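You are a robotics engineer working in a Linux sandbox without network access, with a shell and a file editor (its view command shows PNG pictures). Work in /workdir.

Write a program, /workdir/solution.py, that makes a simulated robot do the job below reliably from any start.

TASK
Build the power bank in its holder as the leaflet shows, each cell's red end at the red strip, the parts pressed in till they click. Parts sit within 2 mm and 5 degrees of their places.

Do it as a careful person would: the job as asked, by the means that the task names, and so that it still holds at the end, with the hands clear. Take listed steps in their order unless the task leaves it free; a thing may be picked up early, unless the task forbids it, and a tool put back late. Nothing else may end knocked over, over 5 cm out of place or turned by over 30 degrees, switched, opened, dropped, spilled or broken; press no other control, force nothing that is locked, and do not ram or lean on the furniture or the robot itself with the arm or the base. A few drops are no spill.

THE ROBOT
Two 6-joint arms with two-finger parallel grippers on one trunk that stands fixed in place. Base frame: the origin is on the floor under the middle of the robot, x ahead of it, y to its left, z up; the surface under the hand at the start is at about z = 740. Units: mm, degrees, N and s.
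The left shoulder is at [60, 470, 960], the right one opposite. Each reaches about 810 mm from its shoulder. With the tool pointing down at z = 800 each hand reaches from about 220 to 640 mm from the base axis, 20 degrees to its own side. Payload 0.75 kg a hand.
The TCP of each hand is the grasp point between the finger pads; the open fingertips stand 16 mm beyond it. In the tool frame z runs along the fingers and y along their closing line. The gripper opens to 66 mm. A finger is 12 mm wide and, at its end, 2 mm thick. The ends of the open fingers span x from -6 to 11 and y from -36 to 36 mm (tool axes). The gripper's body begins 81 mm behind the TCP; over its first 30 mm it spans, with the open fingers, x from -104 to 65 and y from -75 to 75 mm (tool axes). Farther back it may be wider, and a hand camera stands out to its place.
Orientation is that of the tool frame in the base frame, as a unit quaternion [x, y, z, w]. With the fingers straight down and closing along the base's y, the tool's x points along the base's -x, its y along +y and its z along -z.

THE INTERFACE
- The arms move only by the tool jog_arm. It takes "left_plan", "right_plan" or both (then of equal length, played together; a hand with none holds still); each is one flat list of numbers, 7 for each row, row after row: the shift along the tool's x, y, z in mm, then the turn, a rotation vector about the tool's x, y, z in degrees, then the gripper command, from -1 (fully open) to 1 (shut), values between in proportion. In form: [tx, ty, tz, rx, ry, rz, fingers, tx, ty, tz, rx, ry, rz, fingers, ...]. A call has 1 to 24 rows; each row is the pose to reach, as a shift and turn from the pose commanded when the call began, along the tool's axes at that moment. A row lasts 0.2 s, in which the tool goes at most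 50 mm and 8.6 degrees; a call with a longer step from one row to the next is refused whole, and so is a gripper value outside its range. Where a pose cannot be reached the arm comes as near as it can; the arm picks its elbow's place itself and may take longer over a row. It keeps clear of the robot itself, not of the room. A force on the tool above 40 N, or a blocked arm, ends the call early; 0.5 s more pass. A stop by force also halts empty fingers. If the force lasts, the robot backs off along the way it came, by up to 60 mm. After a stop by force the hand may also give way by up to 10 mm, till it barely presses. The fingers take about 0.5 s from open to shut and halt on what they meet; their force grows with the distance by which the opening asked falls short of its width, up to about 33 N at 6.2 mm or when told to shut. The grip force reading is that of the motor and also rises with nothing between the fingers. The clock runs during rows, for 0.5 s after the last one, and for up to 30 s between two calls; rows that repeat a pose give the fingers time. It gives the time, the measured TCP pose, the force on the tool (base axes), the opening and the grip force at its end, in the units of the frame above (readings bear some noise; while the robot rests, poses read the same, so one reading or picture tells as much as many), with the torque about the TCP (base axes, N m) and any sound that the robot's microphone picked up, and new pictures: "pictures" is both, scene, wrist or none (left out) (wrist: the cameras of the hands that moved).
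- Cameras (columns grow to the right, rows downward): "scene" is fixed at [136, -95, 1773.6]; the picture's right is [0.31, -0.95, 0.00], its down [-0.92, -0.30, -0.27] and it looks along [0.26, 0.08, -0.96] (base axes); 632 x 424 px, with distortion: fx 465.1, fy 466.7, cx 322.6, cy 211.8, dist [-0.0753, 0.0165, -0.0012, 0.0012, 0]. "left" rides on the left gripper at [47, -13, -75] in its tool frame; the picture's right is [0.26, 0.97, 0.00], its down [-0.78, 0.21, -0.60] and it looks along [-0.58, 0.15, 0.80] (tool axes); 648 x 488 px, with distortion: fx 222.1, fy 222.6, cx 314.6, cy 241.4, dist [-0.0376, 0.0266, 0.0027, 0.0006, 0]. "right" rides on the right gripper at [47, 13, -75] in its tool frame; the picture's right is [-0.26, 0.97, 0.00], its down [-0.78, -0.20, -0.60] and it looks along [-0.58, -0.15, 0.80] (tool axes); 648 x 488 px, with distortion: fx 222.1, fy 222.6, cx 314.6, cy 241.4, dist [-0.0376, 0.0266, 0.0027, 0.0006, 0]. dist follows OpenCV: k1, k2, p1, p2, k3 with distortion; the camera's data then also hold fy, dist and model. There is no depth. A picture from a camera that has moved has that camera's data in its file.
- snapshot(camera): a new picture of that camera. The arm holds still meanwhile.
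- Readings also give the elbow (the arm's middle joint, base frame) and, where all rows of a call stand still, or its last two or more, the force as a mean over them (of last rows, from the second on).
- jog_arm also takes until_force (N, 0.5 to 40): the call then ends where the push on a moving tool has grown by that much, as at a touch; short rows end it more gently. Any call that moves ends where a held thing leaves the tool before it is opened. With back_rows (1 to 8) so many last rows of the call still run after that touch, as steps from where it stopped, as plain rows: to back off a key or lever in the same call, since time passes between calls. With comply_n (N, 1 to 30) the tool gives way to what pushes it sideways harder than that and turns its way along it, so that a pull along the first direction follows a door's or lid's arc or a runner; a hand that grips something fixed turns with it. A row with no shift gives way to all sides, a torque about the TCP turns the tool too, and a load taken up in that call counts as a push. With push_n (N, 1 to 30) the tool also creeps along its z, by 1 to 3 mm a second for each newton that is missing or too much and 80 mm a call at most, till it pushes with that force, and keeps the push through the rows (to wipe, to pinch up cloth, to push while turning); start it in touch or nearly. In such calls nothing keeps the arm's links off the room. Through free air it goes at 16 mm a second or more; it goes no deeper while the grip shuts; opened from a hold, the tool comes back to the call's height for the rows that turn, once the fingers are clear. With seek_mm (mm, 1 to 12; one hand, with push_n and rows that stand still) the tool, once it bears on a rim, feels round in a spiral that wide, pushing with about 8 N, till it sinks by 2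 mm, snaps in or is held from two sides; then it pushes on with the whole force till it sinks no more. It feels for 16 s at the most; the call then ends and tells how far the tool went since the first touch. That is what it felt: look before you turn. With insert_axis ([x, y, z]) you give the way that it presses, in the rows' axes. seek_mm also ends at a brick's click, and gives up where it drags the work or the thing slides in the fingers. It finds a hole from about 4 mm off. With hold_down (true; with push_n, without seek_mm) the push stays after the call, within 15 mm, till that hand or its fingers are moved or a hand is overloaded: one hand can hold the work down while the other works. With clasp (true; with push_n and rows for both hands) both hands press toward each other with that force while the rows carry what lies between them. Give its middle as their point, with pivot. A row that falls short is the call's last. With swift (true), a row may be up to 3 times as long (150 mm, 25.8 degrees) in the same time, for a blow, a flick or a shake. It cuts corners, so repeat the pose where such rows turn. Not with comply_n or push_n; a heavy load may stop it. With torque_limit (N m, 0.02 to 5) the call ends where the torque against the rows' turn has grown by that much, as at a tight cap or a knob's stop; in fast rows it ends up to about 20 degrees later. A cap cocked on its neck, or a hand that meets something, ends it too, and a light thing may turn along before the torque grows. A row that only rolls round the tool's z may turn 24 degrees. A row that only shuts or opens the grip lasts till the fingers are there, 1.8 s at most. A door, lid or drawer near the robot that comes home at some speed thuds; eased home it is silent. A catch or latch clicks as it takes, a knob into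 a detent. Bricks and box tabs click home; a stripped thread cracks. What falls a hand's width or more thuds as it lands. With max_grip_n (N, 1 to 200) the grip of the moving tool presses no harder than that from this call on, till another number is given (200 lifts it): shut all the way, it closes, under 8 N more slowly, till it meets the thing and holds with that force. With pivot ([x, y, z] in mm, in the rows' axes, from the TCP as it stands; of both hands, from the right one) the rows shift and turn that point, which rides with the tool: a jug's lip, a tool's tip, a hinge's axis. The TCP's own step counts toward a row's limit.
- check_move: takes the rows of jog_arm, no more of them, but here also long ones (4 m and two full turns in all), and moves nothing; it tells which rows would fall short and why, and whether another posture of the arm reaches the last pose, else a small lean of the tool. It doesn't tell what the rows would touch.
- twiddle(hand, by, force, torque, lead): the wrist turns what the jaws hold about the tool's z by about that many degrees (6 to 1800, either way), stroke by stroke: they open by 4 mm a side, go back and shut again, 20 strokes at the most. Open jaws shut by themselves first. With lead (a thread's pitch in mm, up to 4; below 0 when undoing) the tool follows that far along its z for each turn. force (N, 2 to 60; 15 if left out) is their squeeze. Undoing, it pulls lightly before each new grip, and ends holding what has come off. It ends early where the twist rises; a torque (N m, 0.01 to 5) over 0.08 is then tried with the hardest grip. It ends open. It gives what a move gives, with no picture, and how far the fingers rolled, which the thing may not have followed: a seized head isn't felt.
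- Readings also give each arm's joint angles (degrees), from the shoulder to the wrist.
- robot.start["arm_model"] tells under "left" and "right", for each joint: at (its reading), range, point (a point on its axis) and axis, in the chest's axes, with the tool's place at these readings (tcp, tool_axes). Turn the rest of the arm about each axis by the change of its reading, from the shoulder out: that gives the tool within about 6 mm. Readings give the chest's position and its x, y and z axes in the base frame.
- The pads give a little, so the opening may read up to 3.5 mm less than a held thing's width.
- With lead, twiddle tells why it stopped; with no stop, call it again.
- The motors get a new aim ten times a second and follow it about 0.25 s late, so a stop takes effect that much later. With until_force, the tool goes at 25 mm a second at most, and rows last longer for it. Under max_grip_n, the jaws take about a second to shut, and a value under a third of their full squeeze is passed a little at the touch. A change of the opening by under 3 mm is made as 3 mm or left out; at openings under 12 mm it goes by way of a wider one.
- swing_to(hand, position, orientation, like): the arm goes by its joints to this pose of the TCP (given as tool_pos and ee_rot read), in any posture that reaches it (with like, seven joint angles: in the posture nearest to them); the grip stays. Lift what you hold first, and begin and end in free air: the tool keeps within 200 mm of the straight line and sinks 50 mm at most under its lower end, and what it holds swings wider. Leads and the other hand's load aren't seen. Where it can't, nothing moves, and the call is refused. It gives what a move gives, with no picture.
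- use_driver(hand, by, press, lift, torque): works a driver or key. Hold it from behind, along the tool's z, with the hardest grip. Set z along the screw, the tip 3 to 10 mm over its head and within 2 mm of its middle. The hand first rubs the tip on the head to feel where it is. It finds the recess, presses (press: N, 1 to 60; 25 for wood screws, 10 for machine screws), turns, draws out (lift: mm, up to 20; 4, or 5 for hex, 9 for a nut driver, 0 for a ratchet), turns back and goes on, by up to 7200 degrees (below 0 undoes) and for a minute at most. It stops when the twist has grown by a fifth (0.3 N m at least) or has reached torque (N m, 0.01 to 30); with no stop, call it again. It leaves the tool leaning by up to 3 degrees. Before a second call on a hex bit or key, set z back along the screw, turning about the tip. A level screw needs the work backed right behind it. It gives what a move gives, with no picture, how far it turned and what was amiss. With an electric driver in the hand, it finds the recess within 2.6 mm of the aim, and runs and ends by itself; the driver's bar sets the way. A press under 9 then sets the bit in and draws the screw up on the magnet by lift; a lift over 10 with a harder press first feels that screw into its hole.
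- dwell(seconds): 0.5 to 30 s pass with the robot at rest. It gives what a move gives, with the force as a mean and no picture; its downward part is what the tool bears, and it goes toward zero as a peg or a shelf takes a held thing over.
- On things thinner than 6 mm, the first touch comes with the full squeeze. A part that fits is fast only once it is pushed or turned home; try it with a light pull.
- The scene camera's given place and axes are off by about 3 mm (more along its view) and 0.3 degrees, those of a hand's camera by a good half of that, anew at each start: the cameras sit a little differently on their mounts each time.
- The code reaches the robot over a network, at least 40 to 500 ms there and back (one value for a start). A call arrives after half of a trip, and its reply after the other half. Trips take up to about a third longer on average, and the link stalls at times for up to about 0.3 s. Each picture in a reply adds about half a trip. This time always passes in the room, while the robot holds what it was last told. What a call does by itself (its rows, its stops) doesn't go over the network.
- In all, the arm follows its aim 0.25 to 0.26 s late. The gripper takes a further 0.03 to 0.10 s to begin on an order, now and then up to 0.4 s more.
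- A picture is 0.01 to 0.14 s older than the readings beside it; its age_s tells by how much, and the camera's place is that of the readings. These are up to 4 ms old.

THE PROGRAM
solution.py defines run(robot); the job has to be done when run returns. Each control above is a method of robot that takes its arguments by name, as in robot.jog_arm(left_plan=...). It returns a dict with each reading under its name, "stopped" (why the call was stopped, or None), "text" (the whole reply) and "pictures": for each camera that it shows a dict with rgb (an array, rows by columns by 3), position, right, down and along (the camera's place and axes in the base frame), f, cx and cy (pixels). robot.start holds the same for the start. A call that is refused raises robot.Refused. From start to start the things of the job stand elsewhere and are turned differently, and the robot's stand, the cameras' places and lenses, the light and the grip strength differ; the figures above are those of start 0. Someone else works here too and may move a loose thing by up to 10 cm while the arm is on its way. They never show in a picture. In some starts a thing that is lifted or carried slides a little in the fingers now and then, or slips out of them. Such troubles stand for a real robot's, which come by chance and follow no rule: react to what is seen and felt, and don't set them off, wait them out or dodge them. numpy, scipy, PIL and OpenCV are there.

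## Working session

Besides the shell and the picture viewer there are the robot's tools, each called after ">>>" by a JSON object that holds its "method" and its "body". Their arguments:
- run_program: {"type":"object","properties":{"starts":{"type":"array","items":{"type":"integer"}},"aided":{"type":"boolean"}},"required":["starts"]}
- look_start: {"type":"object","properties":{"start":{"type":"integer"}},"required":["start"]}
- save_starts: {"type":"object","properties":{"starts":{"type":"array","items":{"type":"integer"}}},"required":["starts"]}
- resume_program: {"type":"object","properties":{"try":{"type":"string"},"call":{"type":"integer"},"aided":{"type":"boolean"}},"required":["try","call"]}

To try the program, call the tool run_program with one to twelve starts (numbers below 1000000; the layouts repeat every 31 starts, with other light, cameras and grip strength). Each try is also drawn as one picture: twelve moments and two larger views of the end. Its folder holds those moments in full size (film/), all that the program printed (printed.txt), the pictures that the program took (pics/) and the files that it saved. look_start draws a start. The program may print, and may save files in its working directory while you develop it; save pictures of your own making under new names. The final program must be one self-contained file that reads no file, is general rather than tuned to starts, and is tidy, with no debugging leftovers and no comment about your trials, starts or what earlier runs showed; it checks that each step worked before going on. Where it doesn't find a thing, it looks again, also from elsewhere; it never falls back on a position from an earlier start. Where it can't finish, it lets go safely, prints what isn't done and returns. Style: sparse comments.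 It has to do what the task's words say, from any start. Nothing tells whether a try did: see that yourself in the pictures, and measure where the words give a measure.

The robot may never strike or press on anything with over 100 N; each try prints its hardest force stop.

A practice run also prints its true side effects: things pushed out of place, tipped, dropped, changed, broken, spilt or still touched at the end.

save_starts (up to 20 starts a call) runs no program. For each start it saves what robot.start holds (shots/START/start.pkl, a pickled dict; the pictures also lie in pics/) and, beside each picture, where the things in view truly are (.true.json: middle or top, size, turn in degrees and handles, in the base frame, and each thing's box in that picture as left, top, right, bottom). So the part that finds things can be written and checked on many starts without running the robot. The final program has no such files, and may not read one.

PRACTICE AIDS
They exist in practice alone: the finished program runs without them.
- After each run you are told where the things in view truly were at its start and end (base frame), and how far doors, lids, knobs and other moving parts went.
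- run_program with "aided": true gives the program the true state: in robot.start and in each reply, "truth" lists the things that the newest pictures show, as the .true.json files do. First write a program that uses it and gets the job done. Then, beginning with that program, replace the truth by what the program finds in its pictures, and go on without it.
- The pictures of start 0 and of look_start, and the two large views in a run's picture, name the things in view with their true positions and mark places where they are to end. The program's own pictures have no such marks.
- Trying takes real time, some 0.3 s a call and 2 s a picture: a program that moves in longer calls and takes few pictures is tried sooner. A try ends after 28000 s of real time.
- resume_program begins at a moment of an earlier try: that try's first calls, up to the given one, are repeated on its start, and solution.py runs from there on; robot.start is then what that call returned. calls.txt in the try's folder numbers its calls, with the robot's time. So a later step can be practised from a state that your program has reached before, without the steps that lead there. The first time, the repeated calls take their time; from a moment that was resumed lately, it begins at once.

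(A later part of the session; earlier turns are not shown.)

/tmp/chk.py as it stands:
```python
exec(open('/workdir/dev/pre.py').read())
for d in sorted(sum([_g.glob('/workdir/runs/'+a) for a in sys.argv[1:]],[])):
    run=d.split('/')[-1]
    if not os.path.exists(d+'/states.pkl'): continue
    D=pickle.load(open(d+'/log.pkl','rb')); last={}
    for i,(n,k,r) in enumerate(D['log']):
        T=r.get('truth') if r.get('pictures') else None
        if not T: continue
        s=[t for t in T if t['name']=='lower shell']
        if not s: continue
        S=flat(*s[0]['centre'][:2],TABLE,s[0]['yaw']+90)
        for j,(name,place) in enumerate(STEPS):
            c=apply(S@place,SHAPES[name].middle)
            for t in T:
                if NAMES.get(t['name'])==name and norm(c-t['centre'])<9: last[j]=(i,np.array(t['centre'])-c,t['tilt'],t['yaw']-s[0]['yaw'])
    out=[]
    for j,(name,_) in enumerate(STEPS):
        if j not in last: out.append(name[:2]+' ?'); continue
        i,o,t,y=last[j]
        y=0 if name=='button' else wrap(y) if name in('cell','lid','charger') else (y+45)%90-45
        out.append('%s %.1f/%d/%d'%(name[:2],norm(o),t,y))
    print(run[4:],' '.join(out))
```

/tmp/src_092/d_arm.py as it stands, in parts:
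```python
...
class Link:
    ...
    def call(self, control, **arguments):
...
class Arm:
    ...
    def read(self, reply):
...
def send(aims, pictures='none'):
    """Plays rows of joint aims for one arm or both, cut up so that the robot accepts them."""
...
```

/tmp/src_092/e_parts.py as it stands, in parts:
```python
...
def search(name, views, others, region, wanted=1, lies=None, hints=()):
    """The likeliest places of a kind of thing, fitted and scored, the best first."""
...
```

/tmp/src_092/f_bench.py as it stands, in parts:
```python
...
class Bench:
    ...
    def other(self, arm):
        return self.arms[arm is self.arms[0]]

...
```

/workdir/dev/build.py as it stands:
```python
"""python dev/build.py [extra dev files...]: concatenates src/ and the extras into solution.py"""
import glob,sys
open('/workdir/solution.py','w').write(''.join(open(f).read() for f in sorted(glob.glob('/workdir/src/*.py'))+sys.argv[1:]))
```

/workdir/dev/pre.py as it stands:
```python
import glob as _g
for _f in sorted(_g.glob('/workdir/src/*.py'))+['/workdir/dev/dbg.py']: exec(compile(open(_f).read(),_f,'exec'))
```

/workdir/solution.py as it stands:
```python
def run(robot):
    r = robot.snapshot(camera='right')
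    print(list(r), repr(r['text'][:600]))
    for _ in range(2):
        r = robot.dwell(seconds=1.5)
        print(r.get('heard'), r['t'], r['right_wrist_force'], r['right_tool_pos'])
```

```bash
cd /workdir && ./e <<'EOF'
sub(F, """            reply = self.link.call('snapshot', camera=arm.side)
            arm.reply = dict(arm.reply, t=max(arm.reply['t'], other.reply['t']), pictures=reply['pictures'])
""", """            moved = max(arm.reply['t'], other.reply['t'])
            arm.reply = dict(send({arm: [arm.aim]}, 'wrist'), t=moved)  # unlike a snapshot, this also tells what is heard
""")
EOF
sed -n 228,262p runs/093_start313/calls.txt | cut -c1-170; cat dev/r5.py
```

```text
228 641.1 s jog_arm
229 642.6 s jog_arm
230 644.9 s jog_arm
231 650.7 s jog_arm
232 652.8 s jog_arm
233 654.7 s jog_arm
234 656.2 s jog_arm
235 658.5 s jog_arm
236 663.5 s jog_arm
237 666.8 s jog_arm
238 668.9 s jog_arm
239 670.6 s jog_arm
240 672.1 s jog_arm
241 674.4 s jog_arm
242 680.7 s jog_arm
243 683.0 s jog_arm
244 685.2 s jog_arm
245 687.2 s jog_arm
246 688.5 s jog_arm
247 689.9 s jog_arm
248 690.0 s snapshot
249 691.8 s jog_arm
250 693.1 s jog_arm
251 694.4 s jog_arm
252 696.3 s jog_arm
253 697.6 s jog_arm
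254 698.7 s jog_arm
255 698.9 s snapshot
256 700.6 s jog_arm
257 701.9 s jog_arm
258 703.2 s jog_arm
259 704.5 s jog_arm
260 705.8 s jog_arm
261 707.5 s jog_arm
262 709.2 s jog_arm
def run(robot):
    robot=Rec(robot); VERB[0]=CFG.get('v',2); LOUD[0]=CFG.get('loud',1)
    try:
        t=robot.start['t']; best=None
        for name,call in CFG['sts']:
            D=pickle.load(open(glob.glob('/workdir/runs/'+name)[0]+'/log.pkl','rb')); r=D['log'][call-D['base']][2]
            d=norm(np.subtract(r['left_tool_pos'],robot.start['left_tool_pos']))+norm(np.subtract(r['right_tool_pos'],robot.start['right_tool_pos']))+abs(r['t']-t)/10
            if best is None or d<best[0]: best=d,name,call
        b=resumed(robot,*best[1:])
        exec(CFG.get('pre',''))
        for k in CFG['steps']: put_in(b,*STEPS[k]); look_over(b)
        if CFG.get('finish'):
            globals()['prepare']=lambda b:0; build(b)
        if CFG.get('withdraw'): withdraw(b)
    except GiveUp as e: say(0,'GIVEUP',e)
    except Exception: crash()
    finally: finish()
```

```bash
cd /workdir && grep -n -B12 -A8 "SETBACK in seat an arm is off" runs/093_start320/trace.txt | cut -c1-220 | head -60
```

```text
148-310 EXAMINE guard True [ 547.6 -207.6  753.6] z[0. 0. 1.] h90 true [ 549 -209  754] t0 y-91 746-763
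149-310 PLAN guard pick:r/16@0 seat:r/16@0
150-312  refit [ 0.4 -0.5 -0. ] [-0.  0. -0.] sc 0.73 sh 0.69 [ 548.  -208.1  753.6] z[0. 0. 1.] h89 true [ 549 -209  754] t0 y-91 746-763
151-313  refit [-0.2  0.1 -0. ] [ 0. -0.  0.] sc 0.78 sh 0.63 [ 547.8 -208.   753.6] z[0. 0. 1.] h89 true [ 549 -209  754] t0 y-91 746-763
152-318  hold d [-0.  -0.1 -0. ] [ 0.6 -0.  -0. ] sh 0.62 op 1.4 true [ 547 -210  788] t0 y-91 780-797
153-318  picked
154-318 PLAN guard seat:r/16@-1
155-321  hold d [-0.   0.1  0. ] [ 0.4 -0.   0.3] sh 0.60 op 1.4 true [485 -36 797] t0 y180 789-806
156-321  bearing True [0.8 0.4 0.4] sh 0.81 rel [ 1.2 -1.  30.3] [ 0.7  0.6 -0.5] sh 0.59 true [485 -36 797] t0 y180 789-806
157-321  hold d [-0. -0. -0.] [ 0.1 -0.   0. ] sh 0.60 op 1.4 true [485 -36 797] t0 y180 789-806
158-322  bearing True [-0.2  0.1  0.1] sh 0.85 rel [-0.2  0.3 18.2] [ 0.1 -0.   0.3] sh 0.56 true [484 -35 785] t1 y-180 776-794
159-326  bearing True [ 0.6 -0.   0.8] sh 0.86 rel [-1.2 -1.6 10.5] [-0.3  0.3 -0.1] sh 0.53 true [483 -37 777] t2 y180 769-786
160:329 SETBACK in seat an arm is off its way
161-332 PLAN guard seat:r/16@-1
162-333  hold d [-0.  0.  0.] [-0.  -0.   0.1] sh 0.62 op 1.4 true [483 -36 798] t2 y-180 790-807
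163-333  bearing True [-0.5  0.  -1. ] sh 0.83 rel [-0.9 -0.4 31.4] [-0.4 -0.2  0.2] sh 0.59 true [483 -36 798] t2 y-180 790-807
164-333  hold d [-0. -0. -0.] [ 0. -0.  0.] sh 0.64 op 1.4 true [483 -36 798] t2 y-180 790-807
165-334  bearing True [-0.1 -0.  -0. ] sh 0.83 rel [-0.9 -0.6 15. ] [-0.2  0.1  0.2] sh 0.60 true [483 -36 782] t2 y-180 773-790
166-338  bearing True [ 0.1 -0.1  0.3] sh 0.87 rel [-1.8 -2.2  9.5] [-0.4  0.4 -0.1] sh 0.53 true [483 -37 776] t2 y180 768-785
167-344  load False 1 [ 0.8  0.8 -0.1] [5.2, 7.6, 9.5] 
168-345  bearing True [-0.1 -0.3  0.1] sh 0.85 rel [0.4 0.7 0.1] [ 0.1 -0.1 -0.2] sh 0.60 true [485 -34 767] t1 y-180 758-775
```

```bash
cd /workdir && cat /tmp/l.py; grep -n " 32[0-9]\.\| 33[0-9]\." runs/093_start320/calls.txt | head -5; sed -n 318,332p runs/093_start320/calls.txt; python /tmp/l.py 093_start320 right 319-333
```

```text
exec(open('/workdir/dev/pre.py').read())
# l.py run side a-b ...
D=load(sys.argv[1]); s=sys.argv[2]
for rng in sys.argv[3:]:
    a,b=map(int,rng.split('-'))
    for c in range(a,b+1):
        n,k,r=D['log'][c-D['base']]
        if s+'_tool_pos' not in r: continue
        A=bench_at(D,c).arms[s=='right']
        print(c,n[:4],len(k.get(s+'_plan',[]))//7,A.tip.round(1),turn_of(A.tool@inv(pose(rotation=DOWN))).round(1),'F',r[s+'_wrist_force'],'op',r[s+'_opening'],r[s+'_grip_force'],r.get('heard') or '',(r['stopped'] or '')[:40])
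    print()
108:108 320.4 s jog_arm
109:109 321.7 s jog_arm
110:110 322.8 s jog_arm
111:111 323.0 s snapshot
112:112 324.5 s jog_arm
318 763.3 s jog_arm
319 769.7 s jog_arm
320 775.1 s jog_arm
321 777.6 s jog_arm
322 780.6 s jog_arm
323 782.7 s jog_arm
324 784.0 s jog_arm
325 785.4 s jog_arm
326 785.6 s snapshot
327 787.3 s jog_arm
328 788.6 s jog_arm
329 789.9 s jog_arm
330 790.8 s swing_to
331 793.1 s jog_arm
332 794.0 s swing_to
319 jog_ 24 [ 531.4 -130.5  844.8] [  7.2 -10.1  29.1] F [-9.5, -6.4, 1.4] op 1.4 32.9  
320 jog_ 24 [498.  -53.5 826.4] [-17.4  -8.4 145.5] F [-11.6, -13.1, 0.1] op 1.4 33.1  
321 jog_ 9 [484.  -35.1 800.3] [-23.9   0.9 178.3] F [-4.6, -4.3, 3.1] op 1.4 32.7  
322 jog_ 6 [482.5 -33.6 788.2] [  24.7   -1.7 -177.6] F [0.5, -1.5, 3.0] op 1.4 32.8  
323 jog_ 6 [482.4 -34.2 780. ] [  24.6   -2.1 -178. ] F [1.4, 0.6, 3.3] op 1.4 32.7  
324 jog_ 3 [480.6 -34.7 778.9] [  23.8   -2.2 -178. ] F [13.2, 16.6, -4.7] op 1.4 33.1  
325 jog_ 3 [481.  -35.5 779.7] [  24.2   -2.7 -177.9] F [0.6, 0.1, -4.5] op 1.4 32.9  
327 jog_ 4 [482.5 -34.8 780.5] [  24.7   -2.2 -177.7] F [-9.4, -11.8, 2.1] op 1.4 33.5  
328 jog_ 3 [481.7 -35.1 780.1] [  24.2   -2.5 -177.8] F [-9.1, -12.3, 1.6] op 1.4 33.2  
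329 jog_ 3 [484.5 -31.1 785.6] [  25.1   -1.3 -177.8] F [12.0, 12.3, -3.8] op 1.4 33.0  
330 swin 0 [484.5 -31.1 785.6] [  25.1   -1.3 -177.8] F [12.9, 14.0, -3.3] op 1.4 33.3  
331 jog_ 8 [482.2 -34.  820.6] [  24.6   -2.5 -177.9] F [1.5, 0.5, -4.8] op 1.4 33.1  
332 swin 0 [482.1 -34.2 820.7] [  24.6   -2.7 -177.7] F [7.2, 9.6, -0.2] op 1.4 32.8  
333 jog_ 6 [481.8 -34.3 801.4] [  24.9   -2.7 -177.5] F [1.6, 1.6, 3.6] op 1.4 33.0  
```

```bash
cd /workdir && ./mk r5 "sts=[('093_start313',241)],steps=[3,4,5],loud=1,fails=3"
```

```text
(no output)
```

>>> {"method": "resume_program", "body": {"try": "093_start313", "call": 241, "aided": true}}

```text
start 313: the program ran to its end; ended at 952 s after 131 calls; force stops 0; side effects: none; picture: runs/098_start313/film.png
truly, at the start (base frame, mm): red contact strip middle [628.0, 200.0, 754.0], turned -90.0 degrees; white contact strip middle [582.0, 200.0, 754.0], turned -90.0 degrees; protection board middle [628.0, -230.0, 754.0], turned -85.0 degrees; round cell middle [408.0, 280.0, 755.0], turned 79.0 degrees; round cell middle [321.0, 249.0, 749.0], turned 86.0 degrees; round cell middle [320.0, 136.0, 749.0], turned 176.0 degrees; round cell middle [503.0, 254.0, 755.0], turned -90.0 degrees; round cell middle [444.0, 185.0, 755.0], turned -65.0 degrees; round cell middle [502.0, 89.0, 749.0], turned -67.0 degrees; charger board middle [609.0, -315.0, 759.0], turned -89.0 degrees; charge gauge middle [644.0, -74.0, 745.0], turned -68.0 degrees; power button middle [645.0, -171.0, 744.0], turned 98.0 degrees; torch module middle [421.0, -223.0, 745.0], turned -37.0 degrees; upper shell middle [375.0, -78.0, 767.0], turned -98.0 degrees; parts board middle [510.0, 200.0, 746.0],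 turned -90.0 degrees; thumb nut middle [450.0, 345.0, 758.0], turned -90.0 degrees
truly, at the end (base frame, mm): red contact strip middle [569.0, -14.0, 767.0], turned -90.0 degrees; protection board middle [536.0, -84.0, 767.0], turned -180.0 degrees; round cell middle [502.0, 89.0, 749.0], turned -67.0 degrees; charger board middle [535.0, -106.0, 762.0], turned -90.0 degrees; charge gauge middle [535.0, -99.0, 768.0], turned 90.0 degrees; power button middle [510.0, -99.0, 768.0], turned -160.0 degrees; torch module middle [561.0, -110.0, 767.0], turned 90.0 degrees; upper shell middle [375.0, -78.0, 767.0], turned -98.0 degrees; lower shell middle [535.0, -35.0, 762.0], turned -90.0 degrees; parts board middle [510.0, 200.0, 746.0], turned -90.0 degrees; leaflet middle [799.0, -78.0, 873.0], turned -92.0 degrees; parts board middle [558.0, -272.0, 747.0], turned -85.0 degrees; stop peg middle [542.0, 345.0, 760.0], turned -90.0 degrees; rubber cushion middle [498.0, 345.0, 755.0], turned -90.0 degrees; stop peg middle [542.0, 395.0, 760.0], turned -90.0 degrees; rubber cushion middle [498.0, 395.0, 755.0], turned -90.0 degrees
241 PLAN button seat:r/12@0
255  touch [ 0.5 -0.   0. ] ends [ 0.5 -0.  -0. ] [ 0.5 -0.   0. ] true [511 -99 769] t0 y-160 761-778
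257  load True 1 [-0.9 -0.4 -1.2] [3.3, 3.1, 10.3] 
261 DONE button
263 EXAMINE guard True [ 626.8 -238.8  754. ] z[-0.  0.  1.] h95 true [ 628 -230  754] t0 y-85 746-763
263 PLAN guard pick:r/16@0L-5 seat:r/16@0
275 PLAN guard seat:r/16@-1
292  touch [2.7 1.3 8.1] ends [2.7 1.3 7.9] [2.7 1.3 8.4] true [538 -83 775] t1 y-180 766-784
309  touch [0.3 0.6 0.1] ends [ 0.3  0.6 -0. ] [0.3 0.6 0.1] true [536 -84 767] t1 y-180 758-775
317  in place guard True 0.84 true [535 -85 767] t0 y-180 758-775
317 DONE guard
319 EXAMINE red strip True [632.3 191.  754.8] z[-0. -0.  1.] h89 true [628 200 754] t0 y-90 746-763
319 PLAN red strip pick:l/16@-56L5 pass:l/16@-56 seat:r/40@30
330 PLAN red strip pass:l/16@-56 seat:r/40@30
342 PLAN red strip seat:r/40@30
364  touch [-0.3  0.3  1.5] ends [-0.3  0.3  1.7] [-0.2  0.3  1.3] true [569 -14 768] t5 y-90 758-778
372  in place red strip True 0.87 true [569 -14 767] t5 y-90 758-775
372 DONE red strip
steps bu261 gu317 re372 | clicks 4 calls 372 cpu 15
```

```bash
cd /workdir && grep -n "snapshot" src/*.py; cp -r src /tmp/src_098 && ./mk r1 "loud=0,fails=20" && grep -c snapshot runs/098_start313/calls.txt
```

```text
src/f_bench.py:142:            arm.reply = dict(send({arm: [arm.aim]}, 'wrist'), t=moved)  # unlike a snapshot, this also tells what is heard
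6
```

>>> {"method": "run_program", "body": {"starts": [321,322,323,324,325,326], "aided": true}}

```text
start 321: the program ran to its end; ended at 1760 s after 689 calls; force stops 1, the hardest at 40 N; side effects: none; picture: runs/099_start321/film.png
truly, at the start (base frame, mm): red contact strip middle [597.0, 238.0, 754.0], turned -92.0 degrees; white contact strip middle [551.0, 240.0, 754.0], turned -92.0 degrees; protection board middle [577.0, -169.0, 754.0], turned -85.0 degrees; round cell middle [376.0, 299.0, 755.0], turned -92.0 degrees; round cell middle [374.0, 245.0, 755.0], turned 88.0 degrees; round cell middle [291.0, 283.0, 749.0], turned -177.0 degrees; round cell middle [474.0, 296.0, 755.0], turned -92.0 degrees; round cell middle [472.0, 242.0, 755.0], turned -92.0 degrees; round cell middle [400.0, 51.0, 749.0], turned 88.0 degrees; charger board middle [558.0, -255.0, 759.0], turned -88.0 degrees; charge gauge middle [356.0, -181.0, 745.0], turned -161.0 degrees; power button middle [322.0, -233.0, 744.0], turned -55.0 degrees; torch module middle [389.0, 33.0, 745.0], turned 169.0 degrees; upper shell middle [318.0, -10.0, 767.0], turned -94.0 degrees; lower shell middle [485.0, 15.0, 762.0], turned -90.0 degrees; thumb nut middle [400.0, 395.0, 758.0], turned -90.0 degrees
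truly, at the end (base frame, mm): upper shell middle [485.0, 15.0, 773.0], turned -90.0 degrees; thumb nut middle [400.0, 445.0, 758.0], turned -90.0 degrees; thumb nut middle [400.0, 495.0, 758.0], turned -90.0 degrees; thumb nut middle [400.0, 395.0, 758.0], turned -90.0 degrees; thumb nut middle [400.0, 545.0, 758.0], turned -90.0 degrees; rubber cushion middle [448.0, 445.0, 755.0], turned -90.0 degrees; rubber cushion middle [448.0, 495.0, 755.0], turned -90.0 degrees; stop peg middle [492.0, 445.0, 760.0], turned -90.0 degrees; stop peg middle [492.0, 495.0, 760.0], turned -90.0 degrees; rubber cushion middle [448.0, 395.0, 755.0], turned -90.0 degrees; rubber cushion middle [448.0, 545.0, 755.0], turned -90.0 degrees; stop peg middle [492.0, 395.0, 760.0], turned -90.0 degrees; parts board middle [490.0, 470.0, 748.0], turned -90.0 degrees; cross bar middle [535.0, 470.0, 759.0], turned 0.0 degrees; cross bar middle [579.0, 470.0, 759.0], turned 0.0 degrees; clamp base middle [475.0, 695.0, 770.0], turned -90.0 degrees
58 SETBACK in seat an arm is off its way
277 SETBACK in seat the button does not go in
The power bank is built.
steps ch84 to147 ga199 bu321 gu375 re414 wh446 ce483 ce511 ce544 ce578 ce610 ce641 li685 | clicks 11 calls 689 cpu 131

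start 322: the program ran to its end; ended at 1760 s after 745 calls; force stops 0; side effects: none; picture: runs/099_start322/film.png
truly, at the start (base frame, mm): red contact strip middle [587.0, 284.0, 754.0], turned -94.0 degrees; white contact strip middle [541.0, 288.0, 754.0], turned -94.0 degrees; protection board middle [562.0, -120.0, 754.0], turned -85.0 degrees; round cell middle [304.0, 353.0, 753.0], turned -107.0 degrees; round cell middle [443.0, 272.0, 755.0], turned -106.0 degrees; round cell middle [238.0, 204.0, 749.0], turned 34.0 degrees; round cell middle [466.0, 348.0, 755.0], turned -94.0 degrees; round cell middle [462.0, 294.0, 755.0], turned -94.0 degrees; round cell middle [506.0, 225.0, 755.0], turned 165.0 degrees; charger board middle [542.0, -206.0, 759.0], turned -89.0 degrees; charge gauge middle [396.0, -146.0, 751.0], turned -179.0 degrees; power button middle [327.0, -171.0, 744.0], turned 156.0 degrees; torch module middle [267.0, -80.0, 745.0], turned 142.0 degrees; upper shell middle [320.0, 61.0, 767.0], turned -104.0 degrees; lower shell middle [485.0, 65.0, 762.0], turned -90.0 degrees; parts board middle [469.0, 293.0, 746.0], turned -94.0 degrees
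truly, at the end (base frame, mm): upper shell middle [485.0, 65.0, 773.0], turned -90.0 degrees; thumb nut middle [400.0, 495.0, 758.0], turned -90.0 degrees; thumb nut middle [400.0, 445.0, 758.0], turned -90.0 degrees; thumb nut middle [400.0, 545.0, 758.0], turned -90.0 degrees; rubber cushion middle [448.0, 495.0, 755.0], turned -90.0 degrees; rubber cushion middle [448.0, 445.0, 755.0], turned -90.0 degrees; stop peg middle [492.0, 495.0, 760.0], turned -90.0 degrees; stop peg middle [492.0, 445.0, 760.0], turned -90.0 degrees; rubber cushion middle [448.0, 545.0, 755.0], turned -90.0 degrees; stop peg middle [492.0, 545.0, 760.0], turned -90.0 degrees; thumb nut middle [400.0, 595.0, 758.0], turned -90.0 degrees; parts board middle [490.0, 520.0, 748.0], turned -90.0 degrees; rubber cushion middle [448.0, 595.0, 755.0], turned -90.0 degrees; cross bar middle [535.0, 520.0, 759.0], turned 0.0 degrees; cross bar middle [579.0, 520.0, 759.0], turned 0.0 degrees; parts board middle [471.0, 293.0, 746.0], turned -94.0 degrees
303 SETBACK in seat the button does not go in
The power bank is built.
steps ch74 to131 ga195 bu352 gu389 re449 wh487 ce518 ce560 ce588 ce621 ce652 ce682 li741 | clicks 11 calls 745 cpu 139

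start 323: the program ran to its end; ended at 1858 s after 781 calls; force stops 1, the hardest at 40 N; side effects: none; picture: runs/099_start323/film.png
truly, at the start (base frame, mm): red contact strip middle [628.0, 200.0, 754.0], turned -90.0 degrees; white contact strip middle [582.0, 200.0, 754.0], turned -90.0 degrees; protection board middle [629.0, -208.0, 754.0], turned -83.0 degrees; round cell middle [322.0, 276.0, 749.0], turned 49.0 degrees; round cell middle [405.0, 200.0, 755.0], turned 90.0 degrees; round cell middle [362.0, 145.0, 755.0], turned 99.0 degrees; round cell middle [470.0, 311.0, 749.0], turned -89.0 degrees; round cell middle [518.0, 195.0, 757.0], turned 66.0 degrees; round cell middle [488.0, 106.0, 754.0], turned 53.0 degrees; charger board middle [613.0, -294.0, 759.0], turned -86.0 degrees; charge gauge middle [526.0, -243.0, 751.0], turned -131.0 degrees; power button middle [347.0, -236.0, 744.0], turned -77.0 degrees; torch module middle [545.0, -369.0, 745.0], turned 26.0 degrees; upper shell middle [352.0, -14.0, 767.0], turned -90.0 degrees; lower shell middle [535.0, -35.0, 762.0], turned -90.0 degrees; parts board middle [510.0, 200.0, 746.0], turned -90.0 degrees
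truly, at the end (base frame, mm): upper shell middle [535.0, -35.0, 773.0], turned -90.0 degrees; thumb nut middle [450.0, 445.0, 758.0], turned -90.0 degrees; thumb nut middle [450.0, 495.0, 758.0], turned -90.0 degrees; thumb nut middle [450.0, 395.0, 758.0], turned -90.0 degrees; rubber cushion middle [498.0, 445.0, 755.0], turned -90.0 degrees; rubber cushion middle [498.0, 495.0, 755.0], turned -90.0 degrees; thumb nut middle [450.0, 345.0, 758.0], turned -90.0 degrees; rubber cushion middle [498.0, 395.0, 755.0], turned -90.0 degrees; stop peg middle [542.0, 445.0, 760.0], turned -90.0 degrees; stop peg middle [542.0, 495.0, 760.0], turned -90.0 degrees; stop peg middle [542.0, 395.0, 760.0], turned -90.0 degrees; rubber cushion middle [498.0, 345.0, 755.0], turned -90.0 degrees; parts board middle [540.0, 420.0, 748.0], turned -90.0 degrees; stop peg middle [542.0, 345.0, 760.0], turned -90.0 degrees; cross bar middle [585.0, 420.0, 759.0], turned 0.0 degrees; clamp base middle [525.0, 645.0, 770.0], turned -90.0 degrees
258 SETBACK in seat the button does not go in
The power bank is built.
steps ch82 to119 ga184 bu320 gu356 re445 wh486 ce540 ce591 ce639 ce671 ce709 ce745 li777 | clicks 11 calls 781 cpu 153

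start 324: the program ran to its end; ended at 1876 s after 685 calls; force stops 1, the hardest at 40 N; side effects: none; picture: runs/099_start324/film.png
truly, at the start (base frame, mm): red contact strip middle [601.0, 233.0, 754.0], turned -94.0 degrees; white contact strip middle [555.0, 236.0, 754.0], turned -94.0 degrees; protection board middle [579.0, -174.0, 754.0], turned -86.0 degrees; round cell middle [382.0, 303.0, 755.0], turned -94.0 degrees; round cell middle [297.0, 304.0, 749.0], turned -172.0 degrees; round cell middle [282.0, 165.0, 749.0], turned 49.0 degrees; round cell middle [492.0, 287.0, 757.0], turned -121.0 degrees; round cell middle [476.0, 242.0, 755.0], turned -94.0 degrees; round cell middle [450.0, 189.0, 757.0], turned 31.0 degrees; charger board middle [557.0, -259.0, 759.0], turned -90.0 degrees; charge gauge middle [614.0, -45.0, 745.0], turned -160.0 degrees; power button middle [465.0, -321.0, 744.0], turned -140.0 degrees; torch module middle [605.0, -336.0, 745.0], turned 50.0 degrees; upper shell middle [334.0, -84.0, 767.0], turned -92.0 degrees; parts board middle [483.0, 241.0, 746.0], turned -94.0 degrees; thumb nut middle [400.0, 395.0, 758.0], turned -90.0 degrees
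truly, at the end (base frame, mm): upper shell middle [485.0, 15.0, 773.0], turned -90.0 degrees; thumb nut middle [400.0, 445.0, 758.0], turned -90.0 degrees; thumb nut middle [400.0, 495.0, 758.0], turned -90.0 degrees; thumb nut middle [400.0, 395.0, 758.0], turned -90.0 degrees; thumb nut middle [400.0, 545.0, 758.0], turned -90.0 degrees; rubber cushion middle [448.0, 445.0, 755.0], turned -90.0 degrees; rubber cushion middle [448.0, 495.0, 755.0], turned -90.0 degrees; stop peg middle [492.0, 445.0, 760.0], turned -90.0 degrees; stop peg middle [492.0, 495.0, 760.0], turned -90.0 degrees; rubber cushion middle [448.0, 395.0, 755.0], turned -90.0 degrees; rubber cushion middle [448.0, 545.0, 755.0], turned -90.0 degrees; stop peg middle [492.0, 395.0, 760.0], turned -90.0 degrees; stop peg middle [492.0, 545.0, 760.0], turned -90.0 degrees; parts board middle [490.0, 470.0, 748.0], turned -90.0 degrees; cross bar middle [535.0, 470.0, 759.0], turned 0.0 degrees; cross bar middle [579.0, 470.0, 759.0], turned 0.0 degrees
154 SET DOWN
154 FETCH True
277 SETBACK in seat the button does not go in
487 SETBACK in seat stopped in row 8 (left hand): the held thing left the tool; the commanded pose is now the measured one
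The power bank is built.
steps ch76 to124 ga200 bu322 gu361 re395 wh427 ce478 ce523 ce553 ce588 ce619 ce648 li681 | clicks 11 calls 685 cpu 142

start 325: the program ran to its end; ended at 1616 s after 658 calls; force stops 0; side effects: none; picture: runs/099_start325/film.png
truly, at the start (base frame, mm): red contact strip middle [628.0, 200.0, 754.0], turned -90.0 degrees; white contact strip middle [582.0, 200.0, 754.0], turned -90.0 degrees; protection board middle [564.0, -212.0, 754.0], turned -83.0 degrees; round cell middle [318.0, 248.0, 749.0], turned 51.0 degrees; round cell middle [317.0, 195.0, 749.0], turned -45.0 degrees; round cell middle [405.0, 146.0, 755.0], turned -90.0 degrees; round cell middle [453.0, 260.0, 755.0], turned -156.0 degrees; round cell middle [503.0, 200.0, 755.0], turned -90.0 degrees; round cell middle [434.0, 55.0, 749.0], turned 66.0 degrees; charger board middle [546.0, -298.0, 759.0], turned -87.0 degrees; charge gauge middle [656.0, -303.0, 745.0], turned -123.0 degrees; power button middle [635.0, -259.0, 744.0], turned 107.0 degrees; torch module middle [448.0, -32.0, 745.0], turned -57.0 degrees; upper shell middle [372.0, -44.0, 767.0], turned -95.0 degrees; thumb nut middle [450.0, 345.0, 758.0], turned -90.0 degrees; parts board middle [510.0, 200.0, 746.0], turned -90.0 degrees
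truly, at the end (base frame, mm): upper shell middle [535.0, -35.0, 773.0], turned -90.0 degrees; thumb nut middle [450.0, 495.0, 758.0], turned -90.0 degrees; thumb nut middle [450.0, 445.0, 758.0], turned -90.0 degrees; thumb nut middle [450.0, 395.0, 758.0], turned -90.0 degrees; rubber cushion middle [498.0, 495.0, 755.0], turned -90.0 degrees; rubber cushion middle [498.0, 445.0, 755.0], turned -90.0 degrees; rubber cushion middle [498.0, 395.0, 755.0], turned -90.0 degrees; thumb nut middle [450.0, 345.0, 758.0], turned -90.0 degrees; stop peg middle [542.0, 495.0, 760.0], turned -90.0 degrees; stop peg middle [542.0, 445.0, 760.0], turned -90.0 degrees; stop peg middle [542.0, 395.0, 760.0], turned -90.0 degrees; rubber cushion middle [498.0, 345.0, 755.0], turned -90.0 degrees; parts board middle [540.0, 420.0, 748.0], turned -90.0 degrees; stop peg middle [542.0, 345.0, 760.0], turned -90.0 degrees; cross bar middle [585.0, 420.0, 759.0], turned 0.0 degrees; clamp base middle [525.0, 645.0, 770.0], turned -90.0 degrees
The power bank is built.
steps ch72 to121 ga186 bu226 gu264 re308 wh347 ce402 ce452 ce503 ce540 ce571 ce600 li654 | clicks 11 calls 658 cpu 138

start 326: the program ran to its end; ended at 1863 s after 765 calls; force stops 1, the hardest at 42 N; side effects: none; picture: runs/099_start326/film.png
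truly, at the start (base frame, mm): red contact strip middle [614.0, 207.0, 754.0], turned -90.0 degrees; white contact strip middle [568.0, 207.0, 754.0], turned -90.0 degrees; protection board middle [591.0, -214.0, 754.0], turned -91.0 degrees; round cell middle [351.0, 268.0, 755.0], turned -52.0 degrees; round cell middle [353.0, 181.0, 756.0], turned -59.0 degrees; round cell middle [415.0, 84.0, 749.0], turned 83.0 degrees; round cell middle [489.0, 262.0, 755.0], turned -90.0 degrees; round cell middle [489.0, 208.0, 755.0], turned -90.0 degrees; round cell middle [489.0, 154.0, 755.0], turned 90.0 degrees; charger board middle [563.0, -297.0, 759.0], turned -95.0 degrees; charge gauge middle [340.0, -238.0, 745.0], turned 175.0 degrees; power button middle [467.0, -314.0, 750.0], turned 87.0 degrees; torch module middle [722.0, -291.0, 745.0], turned -68.0 degrees; upper shell middle [341.0, -72.0, 767.0], turned -97.0 degrees; lower shell middle [535.0, -35.0, 762.0], turned -90.0 degrees; parts board middle [496.0, 208.0, 746.0], turned -90.0 degrees
truly, at the end (base frame, mm): upper shell middle [535.0, -35.0, 773.0], turned -90.0 degrees; thumb nut middle [450.0, 495.0, 758.0], turned -90.0 degrees; thumb nut middle [450.0, 445.0, 758.0], turned -90.0 degrees; thumb nut middle [450.0, 395.0, 758.0], turned -90.0 degrees; rubber cushion middle [498.0, 495.0, 755.0], turned -90.0 degrees; rubber cushion middle [498.0, 445.0, 755.0], turned -90.0 degrees; rubber cushion middle [498.0, 395.0, 755.0], turned -90.0 degrees; thumb nut middle [450.0, 345.0, 758.0], turned -90.0 degrees; stop peg middle [542.0, 495.0, 760.0], turned -90.0 degrees; stop peg middle [542.0, 445.0, 760.0], turned -90.0 degrees; stop peg middle [542.0, 395.0, 760.0], turned -90.0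 degrees; rubber cushion middle [498.0, 345.0, 755.0], turned -90.0 degrees; parts board middle [540.0, 420.0, 748.0], turned -90.0 degrees; stop peg middle [542.0, 345.0, 760.0], turned -90.0 degrees; cross bar middle [585.0, 420.0, 759.0], turned 0.0 degrees; clamp base middle [525.0, 645.0, 770.0], turned -90.0 degrees
256 SETBACK in seat the button does not go in
598 SETBACK in pick a pose is out of reach
The power bank is built.
steps ch77 to134 ga184 bu302 gu340 re392 wh447 ce504 ce551 ce596 ce633 ce664 ce690 li761 | clicks 11 calls 765 cpu 138
```

```bash
cd /workdir && python /tmp/chk.py '099*' 2>&1 | tail -20; grep -n -B8 -A6 "held thing left" runs/099_start324/trace.txt | cut -c1-200
```

```text
start321 ch 0.5/0/0 to 1.2/0/0 ga 1.4/0/0 bu 1.6/0/0 gu 1.1/0/0 re 0.6/0/0 wh 0.6/0/0 ce 1.1/82/3 ce 1.1/25/0 ce 0.4/3/0 ce 0.4/6/0 ce 0.4/17/0 ce 0.4/10/-1 li 1.8/0/-1
start322 ch 0.5/0/0 to 1.2/0/0 ga 1.0/0/0 bu 1.6/0/0 gu 1.1/0/0 re 1.2/0/0 wh 0.6/0/0 ce 1.1/28/1 ce 1.1/119/-180 ce 0.4/6/0 ce 0.4/10/-1 ce 0.4/154/-180 ce 0.4/6/-1 li 2.1/0/0
start323 ch 0.5/0/0 to 1.9/0/0 ga 1.4/0/0 bu 1.6/0/0 gu 1.1/0/0 re 0.6/0/0 wh 0.9/0/0 ce 1.2/85/2 ce 1.2/16/0 ce 0.4/26/0 ce 0.4/16/0 ce 0.4/95/178 ce 0.4/43/0 li 1.6/0/0
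start324 ch 0.5/0/0 to 1.2/0/0 ga 1.0/0/0 bu 1.6/0/0 gu 0.5/0/0 re 1.1/0/0 wh 0.6/0/0 ce 1.1/6/-1 ce 1.1/155/-180 ce 0.4/18/0 ce 0.4/3/-1 ce 0.4/40/0 ce 0.4/19/0 li 1.8/0/0
start325 ch 0.5/0/0 to 1.2/0/0 ga 1.0/0/0 bu 1.6/0/0 gu 1.1/0/0 re 1.4/0/0 wh 1.1/0/0 ce 1.1/96/-178 ce 1.1/4/0 ce 0.4/28/0 ce 0.4/37/0 ce 0.4/39/0 ce 0.4/7/1 li 2.1/0/0
start326 ch 0.5/0/0 to 1.2/0/0 ga 1.4/0/0 bu 1.6/0/0 gu 0.5/0/0 re 0.6/0/0 wh 1.2/0/0 ce 1.1/15/-1 ce 0.4/28/1 ce 0.4/26/0 ce 0.4/6/0 ce 0.4/32/0 ce 0.4/51/1 li 1.8/0/0
249-480  look [ 0.06 -0.01 -1.  ] 118
250-480 EXAMINE cell True [480.1 238.1 755.5] z[-0.02  0.    1.  ] h-4 true [475 242 755] t3 y-94 746-765
251-480 PLAN cell pick:l/25@0 seat:l/22@0
252-481  refit [ 0.2 -0.5 -2.8] [-0. -0.  1.] sc 1.25 sh 0.96 [480.3 237.7 752.7] z[-0.02  0.    1.  ] h-4 true [475 242 755] t3 y-94 746-765
253-482  refit [-0.2  0.4  0.4] [ 0.  0. -0.] sc 1.29 sh 0.97 [480.1 238.1 753.1] z[-0.02  0.    1.  ] h-4 true [475 242 755] t3 y-94 746-765
254-486  hold d [-0.3  0.  -0.6] [ 0.2  0.9 -0.2] sh 0.97 op 16.9 true [477 241 790] t3 y-94 780-800
255-486  picked
256-486 PLAN cell seat:l/22@0
257:487 SETBACK in seat stopped in row 8 (left hand): the held thing left the tool; the commanded pose is now the measured one
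258-492  look [ 0.32  0.27 -0.91] 195
259-493  look [-0.   -0.29 -0.96] 191
260-493 STOCK short 1.11 [ 512 -218  748] | long  0.90 [488 237 746] | lid 1.19 [337 -87 766] | cell 1.12 [388 298 756] | cell 0.99 [287 161 748] | cell 0.85 [497 283 756] | cell 0.96 [302 301 749] | 
261-494  look [ 0.06 -0.02 -1.  ] 142
262-494 EXAMINE cell True [513.9 128.6 749.6] z[-0.02  0.    1.  ] h-1 true [510 133 749] t133 y90 736-762
263-494 PLAN cell pick:l/27@0 seat:l/22@0
```

View /workdir/runs/099_start324/film.png

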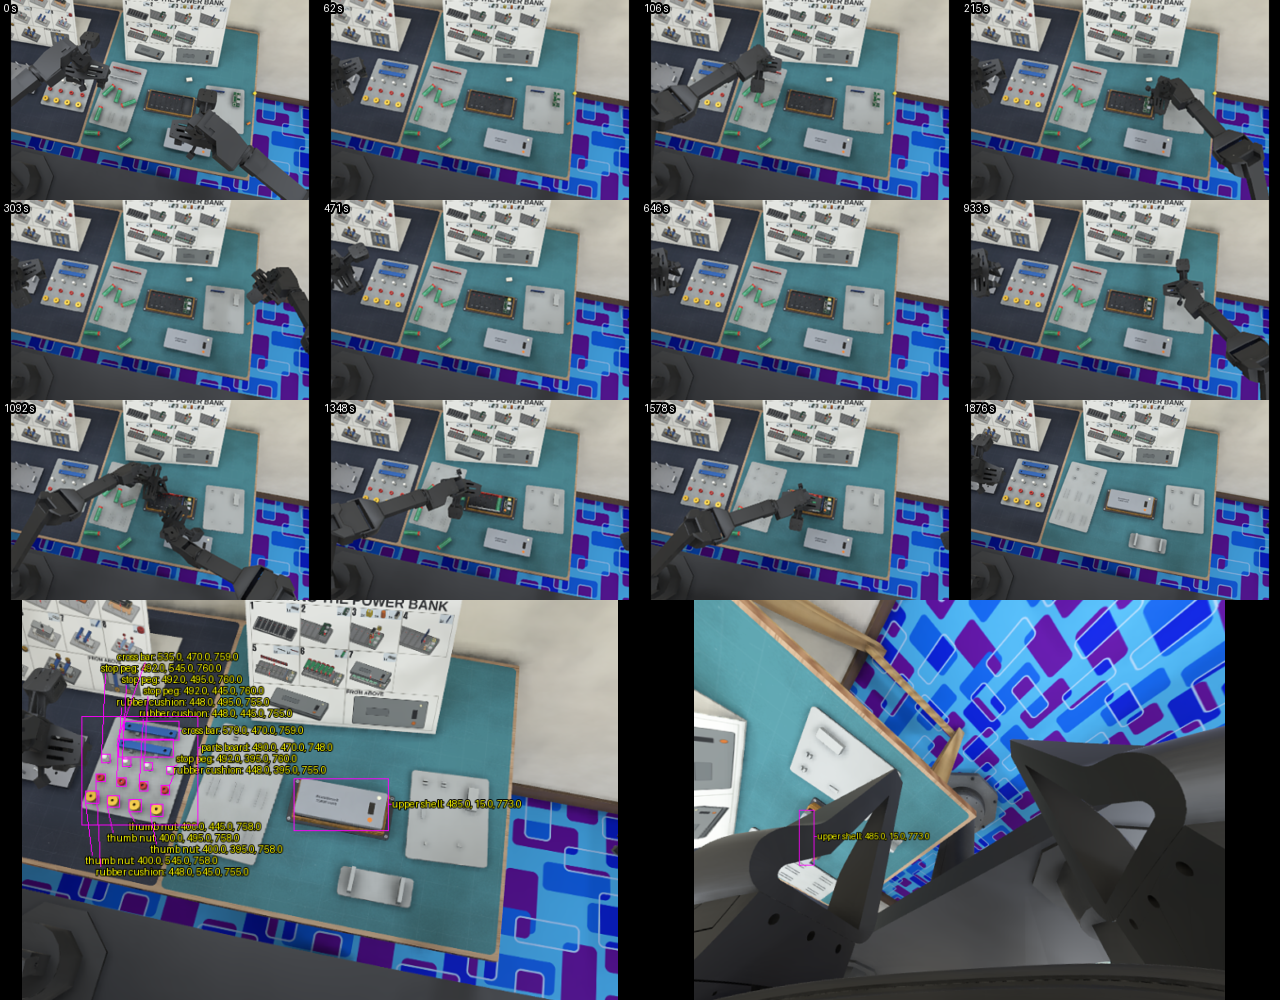

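```bash
cd /workdir && python dev/build.py && wc solution.py && python - <<'EOF'
import ast,re,collections
s=open('solution.py').read()
t=ast.parse(s)
names=collections.Counter(re.findall(r'[A-Za-z_]\w*',s))
defs=[n.name for n in ast.walk(t) if isinstance(n,(ast.FunctionDef,ast.ClassDef))]
for n in t.body:
    if isinstance(n,ast.Assign):
        for x in ast.walk(n.targets[0]):
            if isinstance(x,ast.Name): defs.append(x.id)
print('unused',[d for d in defs if names[d]<2 and not d.startswith('__')])
print('long',[i for i,l in enumerate(s.splitlines(),1) if len(l)>140])
print([l for l in s.splitlines() if re.search(r'\b(truth|pickle|open\(|print\(|sleep|debug)',l)])
EOF
head -20 solution.py; cp solution.py /tmp/solution_100.py
```

```text
  2487  17111 128333 solution.py
unused ['run']
long []
["        print(f'Stopped, since {trouble}.')", '        print(f\'Not put in: {", ".join(name for name, _ in undone(bench))}.\')', "        print('The power bank is built' + (', but a part in it has come loose.' if missing_clicks(bench) > 0 else '.'))"]
"""Builds the power bank in its holder with two soft arms, guided by the hand cameras."""
import contextlib
import functools
import itertools

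import cv2
import numpy as np
from scipy.spatial import ConvexHull
from scipy.spatial.transform import Rotation

TABLE = 740.0
X, Y, Z = np.eye(3)


# ---------------------------------------------------------------- poses

def turn(vector):
    """Rotation matrix of a rotation vector in degrees."""
    return cv2.Rodrigues(np.radians(np.asarray(vector, float)))[0]
```

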